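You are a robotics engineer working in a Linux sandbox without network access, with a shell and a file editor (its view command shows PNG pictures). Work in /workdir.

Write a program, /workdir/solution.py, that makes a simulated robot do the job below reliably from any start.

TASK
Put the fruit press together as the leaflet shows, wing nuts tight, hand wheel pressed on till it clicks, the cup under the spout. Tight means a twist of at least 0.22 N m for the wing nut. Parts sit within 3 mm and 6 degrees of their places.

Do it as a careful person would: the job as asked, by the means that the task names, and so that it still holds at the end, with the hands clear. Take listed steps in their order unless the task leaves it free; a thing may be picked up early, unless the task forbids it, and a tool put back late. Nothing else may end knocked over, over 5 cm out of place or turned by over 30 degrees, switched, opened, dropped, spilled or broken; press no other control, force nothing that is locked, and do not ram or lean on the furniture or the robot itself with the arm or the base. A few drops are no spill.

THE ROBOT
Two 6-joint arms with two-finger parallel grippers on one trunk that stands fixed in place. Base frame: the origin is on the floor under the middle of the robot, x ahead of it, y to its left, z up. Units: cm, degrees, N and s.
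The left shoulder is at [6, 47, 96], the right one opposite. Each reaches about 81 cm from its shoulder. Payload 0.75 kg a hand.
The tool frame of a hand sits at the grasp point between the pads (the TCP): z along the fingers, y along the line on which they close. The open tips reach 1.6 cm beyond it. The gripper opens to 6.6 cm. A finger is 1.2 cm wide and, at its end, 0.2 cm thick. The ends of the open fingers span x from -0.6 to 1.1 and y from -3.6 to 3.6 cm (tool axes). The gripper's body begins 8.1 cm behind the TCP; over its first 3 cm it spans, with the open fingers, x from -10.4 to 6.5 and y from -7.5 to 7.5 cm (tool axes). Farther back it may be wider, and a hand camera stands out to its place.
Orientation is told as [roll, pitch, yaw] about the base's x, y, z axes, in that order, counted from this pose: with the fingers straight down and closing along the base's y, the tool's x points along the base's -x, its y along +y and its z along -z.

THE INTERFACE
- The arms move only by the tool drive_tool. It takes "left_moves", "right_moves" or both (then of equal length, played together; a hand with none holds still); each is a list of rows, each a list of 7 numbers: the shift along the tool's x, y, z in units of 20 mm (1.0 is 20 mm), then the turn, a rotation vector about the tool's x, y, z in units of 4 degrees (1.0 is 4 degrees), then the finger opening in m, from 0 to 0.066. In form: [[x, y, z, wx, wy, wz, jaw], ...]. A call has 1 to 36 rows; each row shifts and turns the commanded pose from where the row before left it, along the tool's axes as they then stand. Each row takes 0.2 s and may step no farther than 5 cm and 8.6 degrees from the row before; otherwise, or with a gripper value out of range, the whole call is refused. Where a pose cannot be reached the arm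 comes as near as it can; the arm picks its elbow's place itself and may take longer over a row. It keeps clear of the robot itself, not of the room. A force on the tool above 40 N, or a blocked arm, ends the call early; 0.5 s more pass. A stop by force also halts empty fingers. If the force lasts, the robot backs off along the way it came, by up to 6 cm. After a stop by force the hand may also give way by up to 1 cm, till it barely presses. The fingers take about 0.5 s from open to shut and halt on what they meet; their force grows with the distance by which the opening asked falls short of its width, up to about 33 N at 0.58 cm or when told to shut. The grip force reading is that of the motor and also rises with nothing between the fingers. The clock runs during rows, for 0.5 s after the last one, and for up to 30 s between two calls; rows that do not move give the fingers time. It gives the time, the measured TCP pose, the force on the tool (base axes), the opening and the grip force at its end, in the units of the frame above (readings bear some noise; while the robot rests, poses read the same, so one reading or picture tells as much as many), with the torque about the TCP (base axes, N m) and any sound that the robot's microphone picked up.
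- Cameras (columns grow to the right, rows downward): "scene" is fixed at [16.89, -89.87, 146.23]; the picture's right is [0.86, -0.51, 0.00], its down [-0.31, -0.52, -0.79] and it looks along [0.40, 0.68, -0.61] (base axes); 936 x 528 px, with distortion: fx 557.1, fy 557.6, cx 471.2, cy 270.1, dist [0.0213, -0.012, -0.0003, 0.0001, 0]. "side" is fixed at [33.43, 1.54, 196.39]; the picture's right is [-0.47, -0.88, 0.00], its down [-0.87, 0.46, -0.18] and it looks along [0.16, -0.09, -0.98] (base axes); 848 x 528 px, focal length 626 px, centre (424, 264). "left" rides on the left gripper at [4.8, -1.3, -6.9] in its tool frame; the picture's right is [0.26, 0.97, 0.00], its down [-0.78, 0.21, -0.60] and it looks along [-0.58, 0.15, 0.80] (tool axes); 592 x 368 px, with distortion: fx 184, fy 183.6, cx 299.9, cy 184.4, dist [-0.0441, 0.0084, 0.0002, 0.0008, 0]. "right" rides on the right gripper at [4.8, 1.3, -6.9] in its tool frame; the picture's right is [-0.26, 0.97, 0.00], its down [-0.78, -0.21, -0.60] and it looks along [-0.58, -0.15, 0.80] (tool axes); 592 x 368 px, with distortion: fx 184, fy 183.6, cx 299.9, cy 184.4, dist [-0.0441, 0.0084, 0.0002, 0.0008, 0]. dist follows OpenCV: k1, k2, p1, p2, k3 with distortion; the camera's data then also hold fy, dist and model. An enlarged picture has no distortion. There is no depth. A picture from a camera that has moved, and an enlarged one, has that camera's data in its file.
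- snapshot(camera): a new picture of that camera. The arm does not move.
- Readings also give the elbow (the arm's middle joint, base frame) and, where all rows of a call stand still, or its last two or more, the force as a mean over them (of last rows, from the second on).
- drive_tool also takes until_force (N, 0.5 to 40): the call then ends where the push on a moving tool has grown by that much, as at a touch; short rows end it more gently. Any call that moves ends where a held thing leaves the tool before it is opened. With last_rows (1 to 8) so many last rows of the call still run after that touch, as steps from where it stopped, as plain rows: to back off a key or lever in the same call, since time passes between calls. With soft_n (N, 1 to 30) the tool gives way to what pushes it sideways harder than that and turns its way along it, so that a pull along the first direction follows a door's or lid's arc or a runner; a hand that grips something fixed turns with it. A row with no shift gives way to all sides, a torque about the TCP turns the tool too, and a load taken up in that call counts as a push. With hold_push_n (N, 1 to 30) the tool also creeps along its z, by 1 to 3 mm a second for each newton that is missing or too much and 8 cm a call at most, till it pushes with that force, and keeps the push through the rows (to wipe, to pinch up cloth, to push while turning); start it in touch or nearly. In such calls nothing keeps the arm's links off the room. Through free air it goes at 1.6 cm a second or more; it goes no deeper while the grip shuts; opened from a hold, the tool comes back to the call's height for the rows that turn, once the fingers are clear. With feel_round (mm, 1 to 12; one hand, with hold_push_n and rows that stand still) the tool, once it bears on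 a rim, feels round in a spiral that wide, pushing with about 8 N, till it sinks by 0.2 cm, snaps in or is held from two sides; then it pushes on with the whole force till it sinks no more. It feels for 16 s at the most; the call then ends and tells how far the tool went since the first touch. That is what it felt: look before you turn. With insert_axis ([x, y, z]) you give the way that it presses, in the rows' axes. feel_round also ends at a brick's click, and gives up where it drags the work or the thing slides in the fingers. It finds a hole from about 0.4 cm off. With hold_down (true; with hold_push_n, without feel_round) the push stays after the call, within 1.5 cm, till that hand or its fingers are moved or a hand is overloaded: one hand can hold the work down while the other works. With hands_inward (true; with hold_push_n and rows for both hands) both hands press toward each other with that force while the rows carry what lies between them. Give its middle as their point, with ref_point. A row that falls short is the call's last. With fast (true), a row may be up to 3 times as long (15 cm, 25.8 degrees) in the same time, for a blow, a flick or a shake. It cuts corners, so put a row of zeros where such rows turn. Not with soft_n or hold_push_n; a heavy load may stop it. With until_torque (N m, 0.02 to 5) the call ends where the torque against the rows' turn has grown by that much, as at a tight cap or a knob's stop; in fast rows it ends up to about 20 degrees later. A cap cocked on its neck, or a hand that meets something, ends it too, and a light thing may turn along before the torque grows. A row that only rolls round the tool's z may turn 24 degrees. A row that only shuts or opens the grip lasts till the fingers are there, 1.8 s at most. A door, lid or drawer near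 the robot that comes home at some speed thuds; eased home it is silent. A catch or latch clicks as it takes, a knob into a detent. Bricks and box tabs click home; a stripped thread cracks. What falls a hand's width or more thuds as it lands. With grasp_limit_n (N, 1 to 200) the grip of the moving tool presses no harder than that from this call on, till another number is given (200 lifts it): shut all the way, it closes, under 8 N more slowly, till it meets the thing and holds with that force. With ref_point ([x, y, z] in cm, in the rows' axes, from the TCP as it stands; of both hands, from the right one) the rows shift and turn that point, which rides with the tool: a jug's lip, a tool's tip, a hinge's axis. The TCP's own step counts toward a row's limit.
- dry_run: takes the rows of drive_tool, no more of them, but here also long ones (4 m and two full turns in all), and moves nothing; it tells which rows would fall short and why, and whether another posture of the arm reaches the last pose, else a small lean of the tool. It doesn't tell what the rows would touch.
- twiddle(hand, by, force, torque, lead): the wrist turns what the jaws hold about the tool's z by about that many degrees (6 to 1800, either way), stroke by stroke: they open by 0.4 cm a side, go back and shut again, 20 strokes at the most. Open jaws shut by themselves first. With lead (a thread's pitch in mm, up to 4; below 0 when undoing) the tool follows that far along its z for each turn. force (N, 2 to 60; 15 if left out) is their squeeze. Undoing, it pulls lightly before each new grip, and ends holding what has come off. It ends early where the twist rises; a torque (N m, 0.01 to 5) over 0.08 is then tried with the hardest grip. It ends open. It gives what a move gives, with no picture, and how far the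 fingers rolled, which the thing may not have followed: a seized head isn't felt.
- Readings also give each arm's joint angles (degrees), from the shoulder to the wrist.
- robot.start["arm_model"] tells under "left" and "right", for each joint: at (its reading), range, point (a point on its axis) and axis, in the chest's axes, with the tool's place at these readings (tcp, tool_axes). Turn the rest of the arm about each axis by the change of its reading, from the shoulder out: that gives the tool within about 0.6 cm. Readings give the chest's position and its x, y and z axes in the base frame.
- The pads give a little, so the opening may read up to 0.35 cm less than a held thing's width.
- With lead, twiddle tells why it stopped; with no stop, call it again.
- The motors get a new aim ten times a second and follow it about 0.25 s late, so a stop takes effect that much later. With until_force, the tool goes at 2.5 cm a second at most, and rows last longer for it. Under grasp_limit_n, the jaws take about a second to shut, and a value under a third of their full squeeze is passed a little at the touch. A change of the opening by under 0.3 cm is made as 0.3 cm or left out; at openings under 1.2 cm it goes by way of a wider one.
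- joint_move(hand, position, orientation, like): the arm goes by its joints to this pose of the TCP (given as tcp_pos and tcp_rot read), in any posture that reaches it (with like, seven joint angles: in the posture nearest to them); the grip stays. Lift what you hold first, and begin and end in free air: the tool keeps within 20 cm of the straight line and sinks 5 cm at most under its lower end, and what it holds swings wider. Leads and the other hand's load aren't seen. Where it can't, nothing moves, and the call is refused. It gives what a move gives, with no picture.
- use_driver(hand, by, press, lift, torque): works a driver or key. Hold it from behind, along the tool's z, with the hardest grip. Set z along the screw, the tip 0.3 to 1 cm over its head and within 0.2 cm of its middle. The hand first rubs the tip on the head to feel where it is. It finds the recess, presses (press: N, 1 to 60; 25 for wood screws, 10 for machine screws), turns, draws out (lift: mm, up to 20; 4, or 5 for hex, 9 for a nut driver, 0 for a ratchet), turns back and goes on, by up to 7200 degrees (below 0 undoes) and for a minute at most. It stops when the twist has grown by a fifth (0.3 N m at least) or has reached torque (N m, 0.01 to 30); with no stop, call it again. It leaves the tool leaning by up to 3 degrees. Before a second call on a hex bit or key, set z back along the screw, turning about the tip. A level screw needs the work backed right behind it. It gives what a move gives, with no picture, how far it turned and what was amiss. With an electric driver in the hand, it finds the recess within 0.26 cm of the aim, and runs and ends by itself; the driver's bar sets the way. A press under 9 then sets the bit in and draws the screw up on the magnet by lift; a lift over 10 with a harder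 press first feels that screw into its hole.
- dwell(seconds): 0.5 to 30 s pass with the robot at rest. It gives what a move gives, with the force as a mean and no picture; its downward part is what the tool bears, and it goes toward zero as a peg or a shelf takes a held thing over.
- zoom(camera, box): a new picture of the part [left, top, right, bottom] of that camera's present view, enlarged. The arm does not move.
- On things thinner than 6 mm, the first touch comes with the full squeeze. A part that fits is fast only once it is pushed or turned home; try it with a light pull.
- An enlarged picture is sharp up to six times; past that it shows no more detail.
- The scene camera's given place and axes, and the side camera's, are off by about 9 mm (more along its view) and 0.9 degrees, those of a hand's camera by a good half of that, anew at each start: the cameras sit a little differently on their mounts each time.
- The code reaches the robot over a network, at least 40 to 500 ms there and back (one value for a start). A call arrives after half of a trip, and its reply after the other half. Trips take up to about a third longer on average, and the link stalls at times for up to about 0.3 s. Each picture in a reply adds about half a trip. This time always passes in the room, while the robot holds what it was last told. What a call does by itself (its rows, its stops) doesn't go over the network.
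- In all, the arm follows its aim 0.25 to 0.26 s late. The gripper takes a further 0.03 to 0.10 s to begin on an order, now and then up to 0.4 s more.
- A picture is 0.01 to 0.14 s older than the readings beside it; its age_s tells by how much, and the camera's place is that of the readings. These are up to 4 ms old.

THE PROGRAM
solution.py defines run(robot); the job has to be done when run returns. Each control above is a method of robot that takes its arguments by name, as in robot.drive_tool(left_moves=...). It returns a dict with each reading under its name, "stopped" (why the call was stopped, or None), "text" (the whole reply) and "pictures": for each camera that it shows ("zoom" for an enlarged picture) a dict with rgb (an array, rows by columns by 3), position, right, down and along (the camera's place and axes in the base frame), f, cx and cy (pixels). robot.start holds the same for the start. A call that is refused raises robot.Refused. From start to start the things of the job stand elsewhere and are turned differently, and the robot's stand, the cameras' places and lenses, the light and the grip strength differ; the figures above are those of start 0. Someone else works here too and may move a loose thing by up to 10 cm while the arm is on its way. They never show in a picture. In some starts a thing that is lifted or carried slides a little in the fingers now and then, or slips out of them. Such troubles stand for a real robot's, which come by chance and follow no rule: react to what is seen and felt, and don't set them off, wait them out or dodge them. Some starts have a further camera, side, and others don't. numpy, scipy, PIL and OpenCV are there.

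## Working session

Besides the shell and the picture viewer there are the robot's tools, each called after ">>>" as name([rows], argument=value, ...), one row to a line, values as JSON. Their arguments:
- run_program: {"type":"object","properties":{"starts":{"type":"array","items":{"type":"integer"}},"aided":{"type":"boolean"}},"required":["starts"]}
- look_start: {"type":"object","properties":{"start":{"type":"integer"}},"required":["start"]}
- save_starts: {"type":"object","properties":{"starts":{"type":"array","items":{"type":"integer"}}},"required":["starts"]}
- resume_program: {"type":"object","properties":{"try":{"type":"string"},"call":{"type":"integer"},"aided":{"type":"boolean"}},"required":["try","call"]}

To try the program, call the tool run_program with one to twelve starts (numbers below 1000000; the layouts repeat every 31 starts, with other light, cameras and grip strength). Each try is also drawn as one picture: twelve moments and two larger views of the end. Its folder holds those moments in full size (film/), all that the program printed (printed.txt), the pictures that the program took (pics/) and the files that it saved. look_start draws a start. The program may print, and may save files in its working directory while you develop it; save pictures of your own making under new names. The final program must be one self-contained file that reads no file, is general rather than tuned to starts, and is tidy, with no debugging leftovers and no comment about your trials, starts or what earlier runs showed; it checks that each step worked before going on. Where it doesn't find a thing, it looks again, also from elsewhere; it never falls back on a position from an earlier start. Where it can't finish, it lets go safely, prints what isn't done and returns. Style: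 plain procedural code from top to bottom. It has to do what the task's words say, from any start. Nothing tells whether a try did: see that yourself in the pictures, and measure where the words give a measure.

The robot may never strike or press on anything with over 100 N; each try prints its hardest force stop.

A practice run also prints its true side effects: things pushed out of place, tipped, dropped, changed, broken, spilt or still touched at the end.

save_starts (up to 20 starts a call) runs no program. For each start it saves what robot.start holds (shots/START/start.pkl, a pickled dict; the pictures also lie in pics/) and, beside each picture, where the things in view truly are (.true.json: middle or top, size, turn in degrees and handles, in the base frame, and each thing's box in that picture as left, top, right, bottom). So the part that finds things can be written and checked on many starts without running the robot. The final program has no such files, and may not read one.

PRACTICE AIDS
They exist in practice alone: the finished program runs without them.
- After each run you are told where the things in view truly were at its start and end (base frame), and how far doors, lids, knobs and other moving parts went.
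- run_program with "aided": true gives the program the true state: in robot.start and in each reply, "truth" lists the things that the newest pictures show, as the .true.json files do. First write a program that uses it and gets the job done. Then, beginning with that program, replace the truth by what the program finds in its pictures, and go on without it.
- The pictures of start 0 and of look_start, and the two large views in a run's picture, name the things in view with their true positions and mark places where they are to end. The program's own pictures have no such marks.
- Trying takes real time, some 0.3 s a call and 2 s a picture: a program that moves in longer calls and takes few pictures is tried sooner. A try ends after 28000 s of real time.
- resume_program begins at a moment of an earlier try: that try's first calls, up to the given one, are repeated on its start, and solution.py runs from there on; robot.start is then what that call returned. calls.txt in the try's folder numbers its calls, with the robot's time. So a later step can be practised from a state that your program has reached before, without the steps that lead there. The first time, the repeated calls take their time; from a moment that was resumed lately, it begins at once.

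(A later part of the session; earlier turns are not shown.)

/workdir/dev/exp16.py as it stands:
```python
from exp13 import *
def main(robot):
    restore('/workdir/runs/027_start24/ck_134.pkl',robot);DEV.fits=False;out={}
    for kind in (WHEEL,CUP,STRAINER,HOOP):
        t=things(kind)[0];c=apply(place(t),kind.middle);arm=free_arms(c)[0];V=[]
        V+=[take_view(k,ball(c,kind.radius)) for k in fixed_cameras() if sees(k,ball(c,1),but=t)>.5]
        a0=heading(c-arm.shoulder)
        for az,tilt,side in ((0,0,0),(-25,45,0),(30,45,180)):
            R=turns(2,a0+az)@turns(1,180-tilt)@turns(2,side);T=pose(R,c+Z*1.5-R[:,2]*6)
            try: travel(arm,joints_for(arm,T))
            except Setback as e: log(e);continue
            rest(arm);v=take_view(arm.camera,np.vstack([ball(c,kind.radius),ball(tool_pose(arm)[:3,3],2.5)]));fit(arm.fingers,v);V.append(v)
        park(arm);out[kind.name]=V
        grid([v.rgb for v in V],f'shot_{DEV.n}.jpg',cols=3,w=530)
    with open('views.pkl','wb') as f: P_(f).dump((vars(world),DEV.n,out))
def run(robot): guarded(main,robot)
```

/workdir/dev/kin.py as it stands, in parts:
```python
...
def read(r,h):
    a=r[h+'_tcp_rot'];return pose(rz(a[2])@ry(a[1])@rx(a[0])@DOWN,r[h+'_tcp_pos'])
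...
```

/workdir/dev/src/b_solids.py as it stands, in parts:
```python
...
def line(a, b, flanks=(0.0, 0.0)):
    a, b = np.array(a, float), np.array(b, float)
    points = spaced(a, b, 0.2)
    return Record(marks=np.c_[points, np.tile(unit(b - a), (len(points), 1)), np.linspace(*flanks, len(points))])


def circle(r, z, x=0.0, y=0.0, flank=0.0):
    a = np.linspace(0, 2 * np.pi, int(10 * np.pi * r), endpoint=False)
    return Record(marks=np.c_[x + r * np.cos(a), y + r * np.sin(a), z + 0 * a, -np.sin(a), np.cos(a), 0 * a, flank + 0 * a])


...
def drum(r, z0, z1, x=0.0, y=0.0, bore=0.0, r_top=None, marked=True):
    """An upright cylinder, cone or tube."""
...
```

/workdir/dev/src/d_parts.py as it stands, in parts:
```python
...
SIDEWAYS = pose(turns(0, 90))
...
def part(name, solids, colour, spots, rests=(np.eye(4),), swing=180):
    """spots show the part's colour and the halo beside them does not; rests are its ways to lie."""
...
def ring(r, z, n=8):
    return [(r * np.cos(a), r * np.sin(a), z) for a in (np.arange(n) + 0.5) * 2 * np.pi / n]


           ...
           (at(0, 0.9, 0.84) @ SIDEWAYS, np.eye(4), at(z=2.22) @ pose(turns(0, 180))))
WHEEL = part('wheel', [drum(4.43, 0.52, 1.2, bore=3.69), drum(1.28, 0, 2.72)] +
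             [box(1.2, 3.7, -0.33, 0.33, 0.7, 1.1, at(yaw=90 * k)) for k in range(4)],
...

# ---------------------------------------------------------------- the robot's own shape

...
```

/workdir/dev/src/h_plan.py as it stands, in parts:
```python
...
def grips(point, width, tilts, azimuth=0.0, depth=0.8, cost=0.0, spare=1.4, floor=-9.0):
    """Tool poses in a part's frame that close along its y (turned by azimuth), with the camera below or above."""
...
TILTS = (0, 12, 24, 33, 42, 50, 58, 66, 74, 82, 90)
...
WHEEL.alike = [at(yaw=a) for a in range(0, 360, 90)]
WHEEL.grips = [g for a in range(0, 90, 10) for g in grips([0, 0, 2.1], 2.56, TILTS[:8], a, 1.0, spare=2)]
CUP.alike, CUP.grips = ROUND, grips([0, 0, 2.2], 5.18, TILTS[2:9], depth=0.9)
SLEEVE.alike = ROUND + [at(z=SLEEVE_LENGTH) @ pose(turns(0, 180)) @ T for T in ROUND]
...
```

```bash
cd /workdir/dev/src; cat j_look.py k_handle.py; cd ..; cat harness.py load.py exp3.py exp15.py sh.py
```

```text
# ---------------------------------------------------------------- looking

OUTLOOKS = np.array([[10.0, -19, 102, 0, 107, -48], [17, -1, 87, 0, 107, -58], [56, 10, 58, 0, 91, 21], [50, -12, 89, 0, 79, 11]])
LOOSE_PARTS = [YOKE, WHEEL, HOOP, STRAINER, CUP, NUT, NUT, SLEEVE, SLEEVE]


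def take_view(camera, points=None):
    """A new picture, enlarged round the points if there are any."""
    if points is None:
        picture = world.robot.snapshot(camera=camera.name)['pictures'][camera.name]
    else:
        size = camera.lens.size
        uv = np.clip(project(camera.lens, apply(inverse(place(camera)), points)), 0, size)
        extent = size * np.clip(np.max(np.ptp(uv, axis=0) / size), 1 / 6, 1)
        corner = np.clip((uv.min(0) + uv.max(0) - extent) / 2, 0, size - extent)
        picture = world.robot.zoom(camera=camera.name, box=np.r_[corner, corner + extent].round().tolist())['pictures']['zoom']
    world.P[camera.slot, camera.slot] += np.diag(np.repeat([0.004, 0.015] if camera.hand else [0.01, 0.003], 3) ** 2)
    return make_view(camera, picture)


def fit(thing, view, least=0.45):
    """Measure the thing and believe the result if its edges agree; None if the view does not show it."""
    found = measure(thing, view)
    if found and found.count > 30:
        if found.quality > least and found.surprise < 7:
            believe(found)
            return True
        return False


def ball(centre, radius):
    return centre + radius * np.vstack([np.eye(3), -np.eye(3)])


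def outline(kind, T, margin=1.15):
    return apply(T, kind.middle + (kind.skin[::7] - kind.middle) * margin)


def shows(camera, thing, stance=None):
    """How many of the thing's marks the camera sees, counted up to a hundred."""
    return len(visible_marks(thing, camera, camera.lens, stance or present_stance(), 100)[0])


def look(things, points, cameras):
    """Measure the things round the points with those cameras that see the last of them; tells how often that one fitted."""
    views = [take_view(camera, points) for camera in cameras if shows(camera, things[-1]) > 35]
    return [[fit(thing, view) for thing in things][-1] for view in views].count(True)


def fixed_cameras():
    return [camera for camera in world.cameras if not camera.hand]


def sees(camera, points, stance=None, but=None):
    """The share of the points that lie in the camera's open view."""
    stance = stance or present_stance()
    C = place(camera, stance)
    return np.mean(in_picture(camera.lens, apply(inverse(C), points)) & ~hidden_by(screens(camera, stance, but), C[:3, 3], points))


def watch(arm, points, but=None, across=np.zeros(3)):
    """Take the hand to where its camera has the points in open view, if possible looking across that direction."""
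    centre, size = points.mean(0), norm(points - points.mean(0)).max()
    azimuth, dip, roll, far = [g.ravel() for g in np.meshgrid(range(0, 360, 20), (10, 25, 40, 55, 70, 85), range(0, 360, 45), (15, 23, 34))]
    sight = turns(2, azimuth) @ turns(1, 90 + dip)
    R = sight @ turns(2, roll) @ turns(1, 18)
    Q = joints_for(arm, pose(R, centre - sight[:, :, 2] * (far + size)[:, None] - R @ arm.camera.T[:3, 3]))
    costs = strain(arm, Q) + norm(Q - arm.q) / 150 + far / 12 + 4 * (sight[:, :, 2] @ across) ** 2 + (not across.any()) * (85 - dip) / 40
    others, best = hindrances(arm), (np.inf, None)
    for k in np.argsort(costs)[:300]:
        if costs[k] < best[0] and clearance(moving_shapes(arm, Q[k]), others, 4.0) > 3.5:
            seen = sees(arm.camera, points, {**present_stance(), arm.name: (Q[k] - world.x[arm.error], arm.opening)}, but)
            if seen > 0.4 and costs[k] + 8 * (1 - seen) < best[0]:
                best = costs[k] + 8 * (1 - seen), Q[k]
    if best[1] is not None:
        travel(arm, best[1])
        rest(arm)
    return best[1] is not None


def free_arms(point):
    return sorted([arm for arm in world.arms if not arm.held], key=lambda arm: norm(point - arm.shoulder))


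def find(thing, views, area=WORK_AREA, ways=1):
    """Search the views for the thing and look closer at what may be it. If it is there, it joins the world's things."""
    kind = thing.kind
    for T, score in search(kind, views, area, ways):
        if score < 0.35:
            break
        frame, spots = ball(apply(T, kind.middle), kind.radius + 2.5), apply(T, kind.spots)
        cameras = [camera for camera in world.cameras if sees(camera, spots) > 0.7]
        cameras = cameras or [arm.camera for arm in free_arms(T[:3, 3])[:1] if watch(arm, spots)]
        close = [take_view(camera, frame) for camera in cameras]
        T, score = search(kind, close or views, T[:2, 3] + [[-3, -3], [3, 3]], ways)[0]
        before = world.x, world.P.copy()
        reseat(thing, T, STANDING)
        world.things.append(thing)
        verdicts = [fit(thing, view, 0.42) for view in close or views]
        if score > 0.55 and verdicts.count(True) >= max(verdicts.count(False), 1):
            return True
        world.things.pop()
        world.x, world.P = before
    return False


def overview(move):
    """Pictures of the whole table from the fixed cameras and from several postures of each free arm."""
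    views = [take_view(camera) for camera in fixed_cameras()]
    for arm in free_arms(np.zeros(3)):
        for q in OUTLOOKS * arm.mirror:
            move(arm, q)
            views.append(take_view(arm.camera))
            fit(arm.fingers, views[-1])
        move(arm, PARK)
    return views


def locate(thing, centre):
    """Find a thing that is not where it should be: near there, then from other sides, then anywhere."""
    world.things = [other for other in world.things if other is not thing]
    thing.seated, ways = False, len(thing.kind.rests)
    ground = at(*centre[:2], TABLE + 1)
    area, frame = centre[:2] + [[-14, -14], [14, 14]], apply(ground, ring(13 + thing.kind.radius / 2, 0))
    patch, views = apply(ground, ring(4, 0) + ring(10, 0)), []
    for arm in [None] + free_arms(centre):
        if arm is None or watch(arm, patch):
            views += [take_view(camera, frame) for camera in world.cameras if sees(camera, patch) > 0.2]
            if find(thing, views, area, ways):
                return
    for arm in free_arms(centre):
        park(arm)
    if not find(thing, overview(travel), WORK_AREA, ways):
        raise Setback(f'the {thing.kind.name} was not found')


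def add_thing(kind, T, sigma):
    world.things.append(new_thing(kind, T, sigma))
    return world.things[-1]


def find_base(views):
    guesses = sorted([search(BASE, [view])[0] + (view,) for view in views], key=lambda guess: -guess[1])
    world.base = add_thing(BASE, guesses[0][0], [6, 6, 0.02, 0.1, 0.1, 8])
    if sum(bool(fit(world.base, view, 0.4)) for _, _, view in guesses) < 2:
        raise Setback('the press was not found')


def survey():
    """Look over the table from all sides and find the press and its parts."""
    for arm in world.arms:
        swing_to(arm, (arm.q + PARK) / 2)
        swing_to(arm, PARK)
    views = overview(swing_to)
    find_base(views)
    press = place(world.base)[:2, 3]
    T, score = search(LEAFLET, views, press + [[12, -25], [32, 25]])[0]
    add_thing(LEAFLET, T if score > 0.6 else at(press[0] + 18, press[1], TABLE), STANDING)
    for kind in [FULL_RACK] * 2 + LOOSE_PARTS:
        thing = new_thing(kind, np.eye(4), STANDING)
        if find(thing, views):
            for view in views if kind is not NUT else []:
                fit(thing, view, 0.5)
            if kind is FULL_RACK:
                thing.kind = RACK
                for slot in RACK_SLOTS:
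                    add_thing(STAVE, place(thing) @ slot, [0.3, 0.3, 0.03, 1, 1, 2])


# ---------------------------------------------------------------- taking and setting parts

def near(arm, T, way, posture):
    travel(arm, joints_for(arm, shifted(T, way), posture))


def settle(arm, goal, point, way, tolerance):
    """Come along way until the point (in the tool's frame) lies where the tool pose goal puts it."""
    for _ in range(5):
        run_up(arm, goal, way)
        miss = gap(tool_pose(arm) @ at(*point), goal @ at(*point))
        learn(arm, 0.85 * miss, apply(goal, point))
        if norm(miss[:3]) < tolerance:
            break


def grasp_pose(move):
    return place(move.thing) @ move.thing.kind.alike[move.take.index] @ move.grip.T


def look_in_hand(arm, thing):
    points = np.vstack([outline(thing.kind, place(thing)), ball(tool_pose(arm)[:3, 3], 2.5)])
    return look([arm.fingers, thing], points, [arm.camera])


def hold(arm, thing, grip):
    """The jaws have shut: the thing now lies between the pads, squared to them."""
    T = inverse(tool_pose(arm)) @ place(thing)
    slip = gap(T, inverse(grip))
    slip[[0, 2, 4]] = 0
    reseat(thing, nudged(T, slip), [0.15, 0.06, 0.15, 1.5, 3, 1.5], arm)
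    arm.held, thing.seated = thing, False


def fetch(move):
    arm, thing, way = move.arm, move.thing, move.take.way
    set_jaws(arm, move.grip.opening)
    near(arm, grasp_pose(move), way, move.take.q)
    for shares in ((1, 0.6), (0.2,)):
        if not look_in_hand(arm, thing):
            raise Setback(f'the {thing.kind.name} is not where it was')
        glide(arm, *[shifted(grasp_pose(move), way * share) for share in shares])
    settle(arm, grasp_pose(move), np.zeros(3), way * 0.15, 0.2)
    set_jaws(arm, 0)
    if abs(arm.opening - move.grip.width + 0.15) > 0.4:
        set_jaws(arm, move.grip.opening)
        glide(arm, shifted(tool_pose(arm), way))
        raise Setback(f'the fingers missed the {thing.kind.name}')
    hold(arm, thing, thing.kind.alike[move.take.index] @ move.grip.T)
    start = tool_pose(arm)
    glide(arm, *[shifted(start, shift) for shift in move.take.spot.path])
    look_in_hand(arm, thing)


def seat_of(move):
    return move.put.spot.places[move.put.index] @ inverse(move.thing.kind.alike[move.take.index])


def tool_for(thing, T):
    return T @ inverse(own_pose(thing))


def let_go(arm, opening, way):
    thing = arm.held
    rest(arm)
    reseat(thing, place(thing), [0.15, 0.15, 0.1, 2, 2, 3])
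    arm.held = None
    set_jaws(arm, opening)
    glide(arm, shifted(tool_pose(arm), way))
# development harness: logging, overlays, checkpoints
from load import load
load(globals())
import pickle,time,os,sys,glob,traceback
np.set_printoptions(precision=2,suppress=True,linewidth=200)
G=globals();DEV=Record(n=0,pic=0,t0=time.time(),log=None,views=[],save=True,truth={},reply=None)
def log(*a):
    if DEV.log is None: DEV.log=open('log.txt','a')
    print(f'[{DEV.n}]',*[np.round(x,2) if isinstance(x,(float,np.floating,np.ndarray)) else x for x in a],file=DEV.log,flush=True)
NAMED={k:v for k,v in G.items() if isinstance(v,Record) and hasattr(v,'planes')}
class P_(pickle.Pickler):
    def persistent_id(s,o):
        if isinstance(o,Record):
            for k,v in NAMED.items():
                if o is v: return k
        if isinstance(o,Proxy): return 'robot'
class U_(pickle.Unpickler):
    def persistent_load(s,k): return NAMED.get(k)
def checkpoint(label,extra=None):
    with open(f'ck_{DEV.n}.pkl','wb') as f: P_(f).dump((vars(world),DEV.n,extra))
    log('== CHECKPOINT',label,f'real {time.time()-DEV.t0:.0f} cpu {time.process_time():.0f}')
def restore(path,robot=None):
    w,DEV.n,extra=U_(open(path,'rb')).load();vars(world).update(w);world.robot=robot;[vars(a).setdefault('bias',np.zeros(6)) for a in world.arms];return extra
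class Proxy:
    def __init__(s,r): s._r=r;s.start=r.start;s.Refused=r.Refused
    def __getattr__(s,k):
        def f(**a):
            try: r=getattr(s._r,k)(**a)
            except s._r.Refused as e: log('REFUSED',k,str(e)[:200]);raise
            DEV.n+=1;DEV.reply=r
            if 'truth' in r and k in('zoom','snapshot'): DEV.truth=r['truth']
            head='\n'.join(l for l in r['text'].split('\n') if not l.startswith(('t:','left_','right_','chest','left joints allow','right joints allow')))
            if k not in('zoom','snapshot') and (r['stopped'] or head.strip()): log('TEXT',k,r['stopped'],head[:400].replace('\n',' | '))
            return r
        return f
DEV.verbose=False
_mv=make_view
def make_view(camera,picture):
    flush();v=_mv(camera,picture);v.rgb=picture['rgb'];v.n=DEV.n;v.things=[];DEV.views.append(v);return v
def draw(v,things,scale=1):
    im=v.rgb.copy() if scale==1 else cv2.resize(v.rgb,None,fx=scale,fy=scale,interpolation=cv2.INTER_CUBIC)
    for t in things:
        P,D=visible_marks(t,v.camera,v.lens,v.stance,600)
        uv=project(v.lens,apply(inverse(place(v.camera,v.stance)),P))
        for u in (uv+0.5)*scale-0.5: cv2.circle(im,(int(u[0]*16),int(u[1]*16)),10,(255,0,255),-1,cv2.LINE_AA,4)
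    return im
def flush():
    DEV.views.clear()
_measure=measure
def measure(thing,view):
    f=_measure(thing,view)
    if f and DEV.fits: log('  fit',view.camera.name,f'f{view.lens.f[0]:.0f}',thing.kind.name if thing.kind else 'fingers',f.count,f'q{f.quality:.2f} s{f.surprise:.1f}',f.nudge)
    return f
DEV.fits=False
_fit=fit
def fit(thing,view,*a):
    r=_fit(thing,view,*a)
    if DEV.save and hasattr(view,'rgb') and DEV.fits:
        view.things.append(thing);os.makedirs('ov',exist_ok=True)
        cv2.imwrite(f'ov/{view.n}.jpg',draw(view,view.things)[...,::-1],[1,88])
    return r
def gname(g): return f"{round(np.degrees(np.arccos(np.clip(-g.T[2,2],-1,1))))}{'w' if g.width>2.7 else ''}{'^' if g.T[2,0]>0.01 else ''}"
def inventory():
    for t in world.things: log(' ',t.kind.name,place(t)[:3,3],round(heading(place(t)[:,0])),'seated'*t.seated)
def guarded(f,robot):
    try: f(Proxy(robot))
    except Exception: log(traceback.format_exc());print(traceback.format_exc()[-600:])
    log(f'END real {time.time()-DEV.t0:.0f} cpu {time.process_time():.0f}')
_fb=find_base
def find_base(views):
    with open('views.pkl','wb') as f: P_(f).dump((vars(world),DEV.n,views))
    _fb(views)
_search=search
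def search(kind,views,area=WORK_AREA,ways=1):
    t0=time.process_time();R=_search(kind,views,area,ways)
    if kind is not BASE: log(' search',kind.name,len(views),'|'.join(f'{T[0,3]:.1f},{T[1,3]:.1f},{T[2,3]:.1f} {heading(T[:,0]):.0f} s{q:.2f}' for T,q in R[:2]),f'{time.process_time()-t0:.1f}s')
    return R
_fit2=fit
def fit(thing,view,*a):
    r=_fit2(thing,view,*a)
    if r is False and DEV.bad and hasattr(view,'rgb') and thing.kind:
        os.makedirs('bad',exist_ok=True);f=DEV.last;n=f'bad/{view.n}_{view.camera.name}_{thing.kind.name}'
        log('  misfit',view.camera.name,thing.kind.name,f.count,f'q{f.quality:.2f} s{f.surprise:.1f}',f.nudge)
        x,P=world.x,world.P;believe(f);cv2.imwrite(n+'.jpg',draw(view,[thing])[...,::-1],[1,85]);world.x,world.P=x,P
    return r
DEV.bad=True
_measure2=measure
def measure(thing,view):
    DEV.last=_measure2(thing,view);return DEV.last
import glob,os
os.environ.setdefault('OMP_NUM_THREADS','1')
def load(g,upto='z'):
    for f in sorted(glob.glob('/workdir/dev/src/*.py')):
        if os.path.basename(f)[0]<=upto: exec(compile(open(f).read(),f,'exec'),g)
from harness import *
def sig(thing,p):
    J=(sway(thing,p)-sway(world.base,p))[:3];return np.sqrt(np.diag(J@world.P@J.T))*10
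def insert(move,entry):
    arm,thing=move.arm,move.thing
    rel=inverse(place(world.base))@seat_of(move) if not hasattr(move,'rel') else move.rel;seat=lambda up=0: shifted(place(world.base)@rel,Z*up)
    err=lambda: apply(inverse(seat()),place(thing)[:3,3])*10
    foot=lambda: own_pose(thing)[:3,3]
    near(arm,tool_for(thing,seat()),Z*(entry+1.5),move.put.q)
    pts=lambda: np.vstack([outline(thing.kind,place(thing)),ball(seat(entry)[:3,3],4)])
    look([world.base,thing],pts(),[arm.camera]);log('far',err(),sig(thing,place(thing)[:3,3]))
    glide(arm,tool_for(thing,seat(entry+1.5)));settle(arm,tool_for(thing,seat(entry+.6)),foot(),Z*.8,.3);rest(arm)
    look([world.base,thing],pts(),[arm.camera]+fixed_cameras());log('looked',err(),sig(thing,place(thing)[:3,3]))
    settle(arm,tool_for(thing,seat(entry+.4)),foot(),Z*.8,.15);log('settled',err(),arm.bias)
    for k in range(9):
        run_up(arm,tool_for(thing,seat(entry-.6)),Z*1.2);e=err();log('peck',e-[0,0,10*entry])
        if e[2]<10*entry-2.5: break
        if k%3==2: look([world.base,thing],pts(),[arm.camera]+fixed_cameras());log('looked',err()-[0,0,10*entry])
        miss=gap(place(thing),seat());miss[2:]=0;learn(arm,.8*miss,place(thing)[:3,3])
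    else: return False
    glide(arm,tool_for(thing,seat(-0.4)));log('down',err(),rotvec(seat()[:3,:3].T@place(thing)[:3,:3]))
    return err()[2]<3
def do(thing,target,entry,ms=None):
    ms=ms or plan_moves(thing,target);log('PLAN',thing.kind.name,[(m.arm.name,gname(m.grip),round(float(m.cost),1),int(m.put.index)) for m in ms])
    for m in ms:
        park(other_arm(m.arm))
        try: fetch(m)
        except Setback as e:
            log('SETBACK',e);locate(thing,place(thing)[:3,3]);log('located',place(thing)[:3,3]);return do(thing,target,entry)
        log('held',m.arm.opening,gap(inverse(m.thing.kind.alike[m.take.index]@m.grip.T),own_pose(thing)))
        checkpoint('held',m)
        e=entry-(seat_of(m)[2,3]-m.put.spot.places[0][2,3]) if m is ms[-1] else 0
        ok=insert(m,e);log('RESULT',ok)
        let_go(m.arm,m.grip.opening,m.put.way);look([world.base,thing],outline(thing.kind,place(thing)),[m.arm.camera]);log('left at',apply(inverse(place(world.base)),place(thing)[:3,3]))
    thing.seated=True;checkpoint('done')
def main(robot):
    restore(SRC,robot);DEV.fits=False
    for k in POCKETS:
        tg=pocket_spot(k)
        P=[best_move(t,resting_spot(STAVE,place(t)),tg) for t in world.things if t.kind is STAVE and not t.seated];P=[p for p in P if p]
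        if not P: log('no plan',k);continue
        m=min(P,key=lambda m:m.cost);log('pocket',k);do(m.thing,tg,1.82,[m])
SRC='/workdir/runs/022_start24/ck_83.pkl';POCKETS=[0,8,1,2,7,3,6,4,5]
def run(robot): guarded(main,robot)
from exp13 import *
def main(robot):
    restore('/workdir/runs/027_start24/ck_134.pkl',robot);DEV.fits=False
    t=things(WHEEL)[0];yoke=things(YOKE)[0]
    tg=spot([place(world.base)@at(0,0,24.9,a) for a in range(0,360,90)],[Z*1.5,Z*3])
    m=best_move(t,resting_spot(WHEEL,place(t)),tg);arm=m.arm;log(arm.name,gname(m.grip),m.cost,m.take.q,m.put.q)
    fetch(m);log('held',m.arm.opening,gap(inverse(m.thing.kind.alike[m.take.index]@m.grip.T),own_pose(t)))
    o=other_arm(arm);top=apply(place(yoke),[0,0,PIN_TOP])
    watch(o,ball(top,2),across=Z)
    DEV.fits=True;look([world.base,yoke],ball(top,12),[o.camera])
    rel=inverse(place(yoke))@seat_of(m);rel[:3,3]=[0,0,PIN_FOOT];seat=lambda up=0: shifted(place(yoke)@rel,Z*up)
    err=lambda: apply(inverse(seat()),place(t)[:3,3])*10
    foot=lambda: own_pose(t)[:3,3];entry=1.3
    near(arm,tool_for(t,seat()),Z*(entry+1.5),m.put.q)
    pts=lambda: np.vstack([outline(t.kind,place(t)),ball(seat(entry)[:3,3],4)])
    look([world.base,yoke,t],pts(),[arm.camera]);log('far',err())
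    glide(arm,tool_for(t,seat(entry+1.5)));settle(arm,tool_for(t,seat(entry+.6)),foot(),Z*.8,.3);rest(arm)
    look([world.base,yoke,t],pts(),world.cameras);log('looked',err());DEV.fits=False
    shots(top,4,None,[t,yoke])
    settle(arm,tool_for(t,seat(entry+.4)),foot(),Z*.8,.15);log('settled',err(),arm.bias)
    for k in range(5):
        run_up(arm,tool_for(t,seat(entry-.6)),Z*1.2);e=err();log('peck',e)
        if e[2]<10*entry-2.5: break
        miss=gap(place(t),seat());miss[2:]=0;learn(arm,.8*miss,place(t)[:3,3])
    glide(arm,tool_for(t,seat(-0.4)));log('down',err(),rotvec(seat()[:3,:3].T@place(t)[:3,:3]),DEV.reply[arm.name+'_ft_force'])
    shots(top,4,None,[t,yoke])
    checkpoint('on',m)
def run(robot): guarded(main,robot)
import sys,glob,cv2
sys.path.insert(0,'/workdir/dev')
from show import grid
d=sorted(glob.glob('/workdir/runs/*'+(sys.argv[1] if len(sys.argv)>1 else '')+'*'))[-1]
print(d);print(open(d+'/log.txt').read()[-6000:])
F=sorted(glob.glob(d+'/shot*.jpg'),key=lambda f:int(f.split('_')[-1][:-4]))
if F: grid([cv2.imread(f)[...,::-1] for f in F],'/tmp/m.png',cols=1 if len(F)<4 else 2,w=None if len(F)<4 else 800,labels=[f.split('_')[-1] for f in F])
```

```bash
cd /workdir/dev; for f in exp5 exp7 exp8 exp9 exp10 exp11 exp12 exp13 exp14; do echo "#### $f"; cat $f.py; done; cat show.py
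```

```text
#### exp5
from exp4 import *
def main(robot):
    set_up(robot);survey();inventory();checkpoint('surveyed')
    S=sorted(things(SLEEVE),key=lambda t:-place(t)[1,3])
    for y,t in zip((1,-1),S):
        do(t,spot(seats(SLEEVE,0,y*POST_Y,COLUMN_TOP+.1),[Z*4,Z*8.8]),8.23)
    t=things(YOKE)[0];do(t,spot(seats(YOKE,0,0,15.6,90),[Z*1.5,Z*3]),2.31)
    for a in world.arms: park(a)
    checkpoint('parked')
def run(robot): guarded(main,robot)
#### exp7
from exp4 import *
from show import grid
def shots(p,r=3,cams=None,th=()):
    ims=[]
    for c in cams or world.cameras:
        if sees(c,ball(p,1.5))>0.1:
            v=take_view(c,ball(p,r));ims.append(draw(v,th) if th else v.rgb)
    if ims: grid(ims,f'shot_{DEV.n}.jpg',cols=2,w=700)
def main(robot):
    restore('/workdir/runs/027_start24/ck_134.pkl',robot);DEV.fits=True
    t=max(things(NUT),key=lambda t:place(t)[1,3])
    tg=spot(seats(NUT,0,POST_Y,POST_TOP-.3),[Z*1.2,Z*3])
    src=resting_spot(NUT,place(t))
    for a in world.arms: why(t,src,a,'src');why(t,tg,a,'tg')
    m=best_move(t,src,tg);log(m.arm.name,gname(m.grip),m.cost,m.take.q,m.put.q)
    fetch(m);log('held',m.arm.opening,gap(inverse(m.thing.kind.alike[m.take.index]@m.grip.T),own_pose(t)))
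    shots(place(t)[:3,3],3,[m.arm.camera],[t])
    checkpoint('held',m)
from why import why
def run(robot): guarded(main,robot)
#### exp8
from exp7 import *
def main(robot):
    m=restore('/workdir/runs/028_start24/ck_146.pkl',robot);DEV.fits=True
    arm,t=m.arm,m.thing;o=other_arm(arm);yoke=things(YOKE)[0]
    top=apply(place(world.base),[0,POST_Y,POST_TOP])
    V=[]
    # close look with the other arm
    T=pose(turns(2,100)@turns(1,180-60)@turns(2,0),top+[-7,-5,3.5])
    pts=ball(top+[0,0,0.5],1.5)
    if watch(o,pts,across=Z):
        v=take_view(o.camera,ball(top,9));fit(world.base,v);fit(yoke,v)
        v=take_view(o.camera,ball(top,1.5));V.append(v);cv2.imwrite('post.png',v.rgb[...,::-1])
    rel=inverse(place(world.base))@seat_of(m);seat=lambda up=0: shifted(place(world.base)@rel,Z*up)
    err=lambda: apply(inverse(seat()),place(t)[:3,3])*10
    foot=lambda: own_pose(t)[:3,3]
    entry=.3
    near(arm,tool_for(t,seat()),Z*(entry+1.5),m.put.q)
    pts=lambda: np.vstack([outline(t.kind,place(t)),ball(seat(entry)[:3,3],4)])
    look([world.base,yoke,t],pts(),[arm.camera]);log('far',err(),sig(t,place(t)[:3,3]))
    glide(arm,tool_for(t,seat(entry+1.5)));settle(arm,tool_for(t,seat(entry+.6)),foot(),Z*.8,.3);rest(arm)
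    look([world.base,yoke,t],pts(),world.cameras);log('looked',err(),sig(t,place(t)[:3,3]))
    settle(arm,tool_for(t,seat(entry+.4)),foot(),Z*.8,.15);log('settled',err(),arm.bias)
    for c in world.cameras: V.append(take_view(c,ball(top+[0,0,1],2.5)))
    grid([v.rgb for v in V],'views.jpg',cols=2,w=700)
    with open('views.pkl','wb') as f: P_(f).dump((vars(world),DEV.n,V))
    checkpoint('over',m)
def run(robot): guarded(main,robot)
#### exp9
from exp7 import *
def main(robot):
    m=restore('/workdir/runs/029_start24/ck_165.pkl',robot);DEV.fits=True
    arm,t=m.arm,m.thing;o=other_arm(arm);yoke=things(YOKE)[0]
    reseat(t,own_pose(t),[.2,.1,.2,1.5,3,1.5],arm)
    top=apply(place(world.base),[0,POST_Y,POST_TOP])
    rel=inverse(place(world.base))@seat_of(m);seat=lambda up=0: shifted(place(world.base)@rel,Z*up)
    err=lambda: apply(inverse(seat()),place(t)[:3,3])*10
    foot=lambda: own_pose(t)[:3,3]
    entry=.3
    pts=lambda: np.vstack([outline(t.kind,place(t)),ball(seat(entry)[:3,3],4)])
    rest(arm)
    look([world.base,yoke,t],pts(),world.cameras);log('looked',err(),sig(t,place(t)[:3,3]))
    DEV.fits=False
    settle(arm,tool_for(t,seat(entry+.4)),foot(),Z*.8,.15);log('settled',err(),arm.bias)
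    for k in range(3):
        run_up(arm,tool_for(t,seat(entry-.6)),Z*1.2);e=err();log('peck',e-[0,0,10*entry],rotvec(seat()[:3,:3].T@place(t)[:3,:3]))
        shots(top+[0,0,.5],2,[a.camera for a in world.arms],[t,yoke])
        if k==2 or norm(e[:2])<.6: break
        miss=gap(place(t),seat());miss[2:]=0;learn(arm,.8*miss,place(t)[:3,3])
    checkpoint('on',m)
def run(robot): guarded(main,robot)
#### exp10
from exp7 import *
def swung(T,axis,a,dz=0): return at(*axis[:2],dz,a)@at(*-axis[:2])@T
def nut_state(t):
    L=inverse(place(world.base)@at(0,POST_Y,POST_TOP))@place(t);return np.r_[L[:3,3]*10,lean(L),heading(L[:,0])]
def main(robot):
    m=restore('/workdir/runs/030_start24/ck_174.pkl',robot);DEV.fits=False
    arm,t=m.arm,m.thing;o=other_arm(arm);yoke=things(YOKE)[0]
    top=apply(place(world.base),[0,POST_Y,POST_TOP])
    log('start',nut_state(t),arm.q)
    T0=tool_pose(arm)
    for a in range(-10,-71,-10):
        glide(arm,*[swung(T0,top,a+d,-0.4) for d in (7.5,5,2.5,0)]);log(a,nut_state(t),arm.aim-arm.q-sag_and_friction(arm,arm.q)[0],DEV.reply['left_ft_force'],DEV.reply['left_ft_torque'])
    shots(top+[0,0,.5],2,[a.camera for a in world.arms],[t,yoke])
    checkpoint('turned',m)
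    T1=tool_pose(arm)
    glide(arm,shifted(T1,Z*.8));log('lift',nut_state(t))
    shots(top+[0,0,.5],2,[a.camera for a in world.arms],[t,yoke])
    checkpoint('lifted',m)
def run(robot): guarded(main,robot)
#### exp11
from exp10 import *
DEV.depth=.7
def round_post(point,azimuth):
    R=turns(2,azimuth+180)@turns(1,90);return pose(R,point-R@[PAD_X_OFFSET,0,DEV.depth])
def swing(arm,point,a1,jaw,pace=7.5,**options):
    a0=heading(-tool_pose(arm)[:,2]);a1=a0+wrap(a1-a0);n=int(abs(a1-a0)/pace)+3
    sh=np.cumsum(np.minimum(np.minimum(np.arange(n),np.arange(n)[::-1])*.4+.3,1));sh/=sh[-1]
    q=true_joints(arm);P=[]
    for s in sh: q=joints_for(arm,round_post(point,a0+(a1-a0)*s),q);P.append(q)
    arm.jaw=jaw
    return drive(arm,[arm.aim,*aims_for(arm,P)],**options)
def hand_state(arm,point):
    T=tool_pose(arm);a=heading(-T[:,2]);G=round_post(point,a);return np.r_[G[:3,:3].T@(T[:3,3]-G[:3,3])*10,a]
def main(robot):
    m=restore('/workdir/runs/031_start24/ck_183.pkl',robot);DEV.fits=False
    arm,t=m.arm,m.thing;o=other_arm(arm);yoke=things(YOKE)[0]
    top=apply(place(world.base),[0,POST_Y,POST_TOP]);mid=heading(arm.shoulder-top)
    rest(arm);reseat(t,place(t),[.1,.1,.1,1,1,3]);arm.held=None;set_jaws(arm,5.2)
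    def see():
        world.P[t.slot,t.slot]+=np.diag([0,0,.1,0,0,8])**2
        look([yoke,t],ball(top,3),[o.camera]);log('nut',nut_state(t));shots(top+[0,0,.5],2,[a.camera for a in world.arms],[t,yoke])
    see()
    w=heading(place(t)[:,0]);z=place(t)[2,3];arm.bias*=0
    for k in range(9):
        point=np.r_[top[:2],z+1.55]
        a=mid+45-(mid+45-w+3)%90+3 if k==0 else mid+45
        swing(arm,point,a,5.2);log('back',hand_state(arm,point))
        miss=gap(tool_pose(arm),round_post(point,a))
        if k: learn(arm,.7*miss,point)
        r=swing(arm,point,mid-45,0);log('  stroke',arm.opening,hand_state(arm,point),r['left_ft_force'],r['left_ft_torque'],r['t'])
        z-=.125*(a-mid+45)/360
        reseat(t,at(*top[:2],z,heading(place(t)[:,0])-(a-mid+45)),[.05,.05,.1,.5,.5,5])
        if k%4==0: see()
    checkpoint('turned',(m,z))
def run(robot): guarded(main,robot)
#### exp12
from exp11 import *
def leads(arm): return arm.aim-arm.q-sag_and_friction(arm,arm.q)[0]
def main(robot):
    m,z=restore('/workdir/runs/032_start24/ck_215.pkl',robot);DEV.fits=False
    arm,t=m.arm,m.thing;o=other_arm(arm);yoke=things(YOKE)[0]
    top=apply(place(world.base),[0,POST_Y,POST_TOP]);mid=heading(arm.shoulder-top)
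    z=place(t)[2,3]
    def see():
        world.P[t.slot,t.slot]+=np.diag([0,0,.1,0,0,8])**2
        look([yoke,t],ball(top,3),[o.camera]);log('nut',nut_state(t),'above beam',place(t)[2,3]-place(yoke)[2,3]-BEAM_TOP);shots(top+[0,0,.5],2,[o.camera],[t,yoke])
    for k in range(30):
        point=np.r_[top[:2],z+1.7];a=mid+45
        swing(arm,point,a,5.2);b=hand_state(arm,point)
        learn(arm,.5*gap(tool_pose(arm),round_post(point,a)),point)
        slow=z-place(yoke)[2,3]-BEAM_TOP<.12
        if slow: checkpoint('before',(m,z))
        r=swing(arm,point,mid-45,0,2.8 if slow else 7.5,until_torque=.15 if slow else .3);log(k,b,arm.opening,hand_state(arm,point),r['left_ft_torque'],r['t'])
        turned=a-hand_state(arm,point)[3];z-=.125*turned/360
        reseat(t,at(*top[:2],z,heading(place(t)[:,0])-turned),[.05,.05,.1,.5,.5,5])
        if k%8==7 or r['stopped']: see();z=place(t)[2,3]
        if r['stopped']: break
    checkpoint('turned',(m,z))
def run(robot): guarded(main,robot)
#### exp13
from exp12 import *
KP=np.array([43,265,227,10.4,37,10.4])
def wrench(arm,tau,point):
    J=about(jacobian(arm,arm.q),point-tool_pose(arm)[:3,3]);J=np.vstack([np.degrees(J[:3])/100,J[3:]]);return np.linalg.solve(J.T,tau)
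def main(robot):
    m,z=restore('/workdir/runs/033_start24/ck_246.pkl',robot);DEV.fits=False
    arm,t=m.arm,m.thing;o=other_arm(arm);yoke=things(YOKE)[0]
    top=apply(place(world.base),[0,POST_Y,POST_TOP]);mid=heading(arm.shoulder-top)
    point=np.r_[top[:2],z+1.7]
    arm.jaw=0;drive(arm,[arm.aim]*2)
    q=true_joints(arm);a0=heading(-tool_pose(arm)[:,2]);P=[]
    for k in range(1,31): q=joints_for(arm,round_post(point,a0-3*k),q);P.append(q)
    A=aims_for(arm,P);last=None
    for k,aim in enumerate(A):
        r=drive(arm,[aim]);tau=np.radians(leads(arm)-arm.bias)*KP
        log(3*k+3,arm.opening,hand_state(arm,point)[:3],'turned',wrap(a0-hand_state(arm,point)[3]),r['left_ft_force'],r['left_ft_torque'],leads(arm)-arm.bias,wrench(arm,tau,point)[5])
        if k%4==3:
            world.P[t.slot,t.slot]+=np.diag([0,0,.05,0,0,8])**2
            look([yoke,t],ball(top,3),[o.camera]);log('nut',nut_state(t),'above beam',place(t)[2,3]-place(yoke)[2,3]-BEAM_TOP)
        if abs(r['left_ft_torque'][2])>1.6 or r['stopped']: break
    shots(top+[0,0,.5],2,[o.camera,arm.camera],[t,yoke])
def run(robot): guarded(main,robot)
#### exp14
from exp13 import *
def main(robot):
    m,z=restore('/workdir/runs/033_start24/ck_246.pkl',robot);DEV.fits=False
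    arm,t=m.arm,m.thing;o=other_arm(arm);yoke=things(YOKE)[0]
    top=apply(place(world.base),[0,POST_Y,POST_TOP]);mid=heading(arm.shoulder-top)
    point=np.r_[top[:2],z+1.7]
    def st(l,r): log(l,arm.opening,r['left_finger_force'],hand_state(arm,point),r['left_ft_force'],r['left_ft_torque'],leads(arm)-arm.bias)
    def see():
        world.P[t.slot,t.slot]+=np.diag([0,0,.05,0,0,10])**2;DEV.fits=True
        look([yoke,t],ball(top,3),[o.camera]+fixed_cameras());DEV.fits=False;log('nut',nut_state(t),'above beam',place(t)[2,3]-place(yoke)[2,3]-BEAM_TOP)
    st('tip',swing(arm,point,mid+45-40,0))
    reseat(t,at(*top[:2],z,heading(place(t)[:,0])-40),[.05,.05,.1,.5,.5,5])
    DEV.depth=-.4
    st('back',swing(arm,point,200,5.2));see()
    for f in (8,16,24,200):
        arm.jaw=0;st(f'squeeze {f}',drive(arm,[arm.aim]*6,grasp_limit_n=f))
    checkpoint('squeezed',(m,z))
    q=true_joints(arm);a0=heading(-tool_pose(arm)[:,2]);P=[]
    for k in range(1,13): q=joints_for(arm,round_post(point,200-4*k),q);P.append(q)
    for k,aim in enumerate(aims_for(arm,P)):
        r=drive(arm,[aim]);st(4*k+4,r)
        if abs(r['left_ft_torque'][2])>2 or r['stopped']: break
    st('open',swing(arm,point,180,5.2));see()
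    shots(top+[0,0,.5],2,[o.camera,arm.camera],[t,yoke])
def run(robot): guarded(main,robot)
import numpy as np,cv2
def grid(ims,out,cols=2,w=None,labels=None):
    if w: ims=[cv2.resize(i,(w,int(i.shape[0]*w/i.shape[1])),interpolation=cv2.INTER_AREA if w<i.shape[1] else cv2.INTER_CUBIC) for i in ims]
    H=max(i.shape[0] for i in ims);W=max(i.shape[1] for i in ims);rows=(len(ims)+cols-1)//cols
    M=np.zeros((rows*H,cols*W,3),np.uint8)
    for k,i in enumerate(ims):
        M[k//cols*H:k//cols*H+i.shape[0],k%cols*W:k%cols*W+i.shape[1]]=i
        cv2.putText(M,str(labels[k] if labels else k),(k%cols*W+4,k//cols*H+16),0,0.5,(255,0,255),1)
    cv2.imwrite(out,M[...,::-1])
```

View /workdir/start0/pics/000_scene.png

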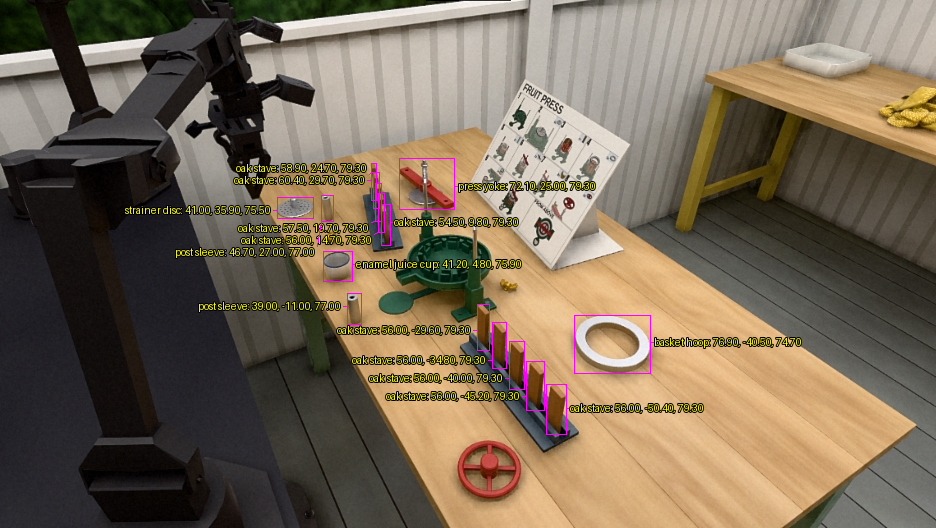

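```bash
cd /workdir/dev; cat t_mf.py; cat modelfit.py | head -40
python3 - <<'E'
import re
s=open('src/d_parts.py').read()
old=s[s.index("WHEEL = part('wheel'"):s.index("# ---------------------------------------------------------------- the robot's own shape")]
new='''WHEEL = part('wheel', [drum(4.43, 0.51, 1.07, bore=3.87, marked=False), circle(4.15, 0.79, flank=0.46), circle(4.15, 0.79, flank=-0.46),
                       drum(1.3, 0, 2.43), circle(1.3, 1.36)] + [box(1.2, 3.9, -0.34, 0.34, 0.61, 1.0, at(yaw=90 * k)) for k in range(4)],
             'red', ring(4.15, 0.8, 12) + [(0, 0, 2)])
CUP = part('cup', [drum(2.6, 0, 3.74, bore=2.51, marked=False), drum(2.74, 3.74, 3.88, bore=2.51), drum(2.6, 0, 0.1, marked=False),
                   circle(2.6, 0), circle(2.51, 0.1)] + [line((0, 0, 0), (0, 0, 3.74), (r, r)) for r in (2.6, -2.6)],
           'enamel', ring(1.2, 3, 6), (np.eye(4), at(0, 1.9, 2.65) @ SIDEWAYS))

'''
s=s.replace(old,new);open('src/d_parts.py','w').write(s)
s=open('src/h_plan.py').read()
s=s.replace("grips([0, 0, 2.1], 2.56, TILTS[:8], a, 1.0, spare=2)","grips([0, 0, 1.9], 2.6, TILTS[:8], a, 1.0, spare=2)").replace("grips([0, 0, 2.2], 5.18, TILTS[2:9], depth=0.9)","grips([0, 0, 2.2], 5.2, TILTS[2:9], depth=0.9)")
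open('src/h_plan.py','w').write(s)
E
cat ../solution.py
```

```text
from modelfit import *
out=restore('/workdir/runs/037_start24/views.pkl');DEV.log=sys.stdout;DEV.fits=True;DEV.save=False;DEV.bad=False
def wheel(p,H):
    R,a,zc,r,h,w,s0,s1,g=p
    return [H['drum'](R+.6*a,zc-.6*a,zc+.6*a,bore=R-.6*a,marked=False),H['circle'](R,zc,flank=a),H['circle'](R,zc,flank=-a),H['drum'](r,0,h),H['circle'](r,g)]+[H['box'](1.2,3.9,-w,w,s0,s1,at(yaw=90*k)) for k in range(4)]
def cup(p,H):
    r,h,b,r0,fl,lip=p
    return [H['drum'](r0,0,lip,bore=b),H['drum'](r,lip,h,bore=b),H['drum'](2.5,0,fl,marked=False),H['circle'](b,fl)]
pw=[4.13,0.47,0.85,1.28,2.7,0.35,0.65,1.05,1.35];pc=[2.75,3.9,2.45,2.6,.2,3.65]
W,C=things(WHEEL)[0],things(CUP)[0]
for t,b,p,k in((W,wheel,pw,'wheel'),(C,cup,pc,'cup')):
    t.kind=model(*b(p,H),name=k)
    for v in out[k]: fit(t,v,.3)
for a in world.arms: print(world.x[a.error],world.x[a.slack],np.sqrt(np.diag(world.P)[a.error]))
for v in out['wheel'][2:]: print(v.stance['right'][0])
A=refine(wheel,pw,W,out['wheel'],iters=(.2,.15,.12,.1,.08,.08));B=refine(cup,pc,C,out['cup'],.08,iters=(.1,.08,.08,.06))
grid(A+B[1:],'/tmp/a.png',cols=3,w=420)
from exp7 import *
import harness
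from scipy.optimize import least_squares
H=harness.G
def raw(build,p):
    sp,ci=H['spaced'],H['circle']
    H['spaced']=lambda a,b,step: a+np.outer((np.arange(8)+.5)/8,b-a)
    def c2(r,z,x=0.,y=0.,flank=0.):
        a=np.linspace(0,2*np.pi,60 if r else 0,endpoint=False);return Record(marks=np.c_[x+r*np.cos(a),y+r*np.sin(a),z+0*a,-np.sin(a),np.cos(a),0*a,flank+0*a])
    H['circle']=c2
    try: return np.vstack([s.marks for s in build(p,H)])
    finally: H['spaced'],H['circle']=sp,ci
def refine(build,p0,t,VV,sg0=.15,flat=True,R=None,iters=(.3,.25,.2,.15,.12,.1,.08,.08)):
    n=len(p0);T0=place(t)
    def pts(p,k,v,sel=None,M=None):
        M=raw(build,p[:n]) if M is None else M
        T=nudged(T0,p[n:n+6]);C=place(v.camera,v.stance);C=shifted(C,p[n+6+3*k:n+9+3*k]);eye=apply(inverse(T),C[:3,3]);P=seen_from(M,eye);L=inverse(C)@T
        if sel is None:
            m=model(*build(p[:n],H))
            return ~blocks(m,eye,P)&~hidden_by(screens(v.camera,v.stance,t),C[:3,3],apply(T,P))&((distance(m,M[:,:3])>-.03)|(M[:,6]!=0))&in_picture(v.lens,apply(L,P))
        uv=project(v.lens,apply(L,P[sel]));al=unit(project(v.lens,apply(L,P[sel]+.02*M[sel,3:6]))-uv)
        return uv,al,v.lens.f[0]/L[2,3]
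    p=np.r_[p0,np.zeros(6+3*len(VV))];prior=p.copy();sg=np.r_[sg0+np.zeros(n),[.4,.4,.01 if flat else .3],[.1 if flat else 2]*2,5,[.1]*3*len(VV)]
    for reach in iters:
        obs=[]
        for k,v in enumerate(VV):
            sel=pts(p,k,v);uv,al,sc=pts(p,k,v,sel);o,c=nearest_edges(v,uv,al,max(reach*sc,3));nn=np.c_[-al[:,1],al[:,0]]
            obs.append((sel,uv+o[:,None]*nn,nn,c))
        def res(p):
            M=raw(build,p[:n]);R=[(p-prior)/sg]
            for k,(v,(sel,tg,nn,c)) in enumerate(zip(VV,obs)):
                uv,al,sc=pts(p,k,v,sel,M);R.append(np.sum((uv-tg)*nn,1)/sc*np.sqrt(c)/.04)
            return np.concatenate(R)
        p=least_squares(res,p,loss='soft_l1',max_nfev=8).x
    print(np.round(p[:n],2).tolist(),p[n:n+6],p[n+6:])
    ims=[]
    for k,v in enumerate(VV):
        uv,al,sc=pts(p,k,v,pts(p,k,v));c=(uv.min(0)+uv.max(0))/2;s=250/(np.ptp(uv,axis=0).max()/2)
        im=cv2.warpAffine(v.rgb,np.array([[s,0,265-s*c[0]],[0,s,265-s*c[1]]]),(530,530),flags=cv2.INTER_CUBIC)
        for u in (uv-c)*s+265: cv2.circle(im,(int(u[0]),int(u[1])),1,(0,255,0),-1)
import sys; sys.path.insert(0,'/workdir/dev')
from exp16 import run
```

```bash
cd /workdir; sed -i 's/exp16/exp15/' solution.py; cat solution.py
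```

```text
import sys; sys.path.insert(0,'/workdir/dev')
from exp15 import run
```

>>> resume_program(try="027_start24", call=134, aided=true)

```text
start 24: the program ran to its end; ended at 338 s after 38 calls; force stops 0; side effects: fp wheel is still touched; picture: runs/038_start24/film.png
truly, at the start (base frame, cm): oak stave middle [46.8, 39.7, 79.3], turned -73.0 degrees; oak stave middle [48.3, 34.7, 79.3], turned -73.0 degrees; oak stave middle [49.9, 29.7, 79.3], turned -73.0 degrees; oak stave middle [51.4, 24.8, 79.3], turned -73.0 degrees; oak stave middle [52.9, 19.8, 79.3], turned -73.0 degrees; oak stave middle [42.9, -15.0, 79.3], turned -92.0 degrees; oak stave middle [42.7, -20.1, 79.3], turned -92.0 degrees; oak stave middle [42.5, -25.3, 79.3], turned -92.0 degrees; oak stave middle [42.3, -30.5, 79.3], turned -92.0 degrees; oak stave middle [42.1, -35.7, 79.3], turned -92.0 degrees; post sleeve middle [30.8, 30.0, 77.0], turned 165.0 degrees; post sleeve middle [29.5, 10.4, 77.0], turned -160.0 degrees; strainer disc middle [36.3, 45.8, 75.5], turned 2.0 degrees; basket hoop middle [56.7, -22.2, 74.7], turned -113.0 degrees; press yoke middle [67.0, 37.6, 79.3], turned -68.0 degrees; enamel juice cup middle [33.4, 22.0, 75.9], turned 28.0 degrees
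truly, at the end (base frame, cm): oak stave middle [46.8, 39.7, 79.3], turned -73.0 degrees; oak stave middle [48.3, 34.7, 79.3], turned -73.0 degrees; oak stave middle [49.9, 29.7, 79.3], turned -73.0 degrees; oak stave middle [51.4, 24.8, 79.3], turned -73.0 degrees; oak stave middle [52.9, 19.8, 79.3], turned -73.0 degrees; oak stave middle [42.9, -15.0, 79.3], turned -92.0 degrees; oak stave middle [42.7, -20.1, 79.3], turned -92.0 degrees; oak stave middle [42.5, -25.3, 79.3], turned -92.0 degrees; oak stave middle [42.3, -30.5, 79.3], turned -92.0 degrees; oak stave middle [42.1, -35.7, 79.3], turned -92.0 degrees; post sleeve middle [50.0, 9.8, 88.8], turned 111.0 degrees; post sleeve middle [50.0, -9.8, 88.8], turned 177.0 degrees; strainer disc middle [36.3, 45.8, 75.5], turned 2.0 degrees; basket hoop middle [56.7, -22.2, 74.7], turned -113.0 degrees; press yoke middle [50.1, 0.0, 94.9], turned -90.0 degrees; enamel juice cup middle [33.4, 22.0, 75.9], turned 28.0 degrees
```

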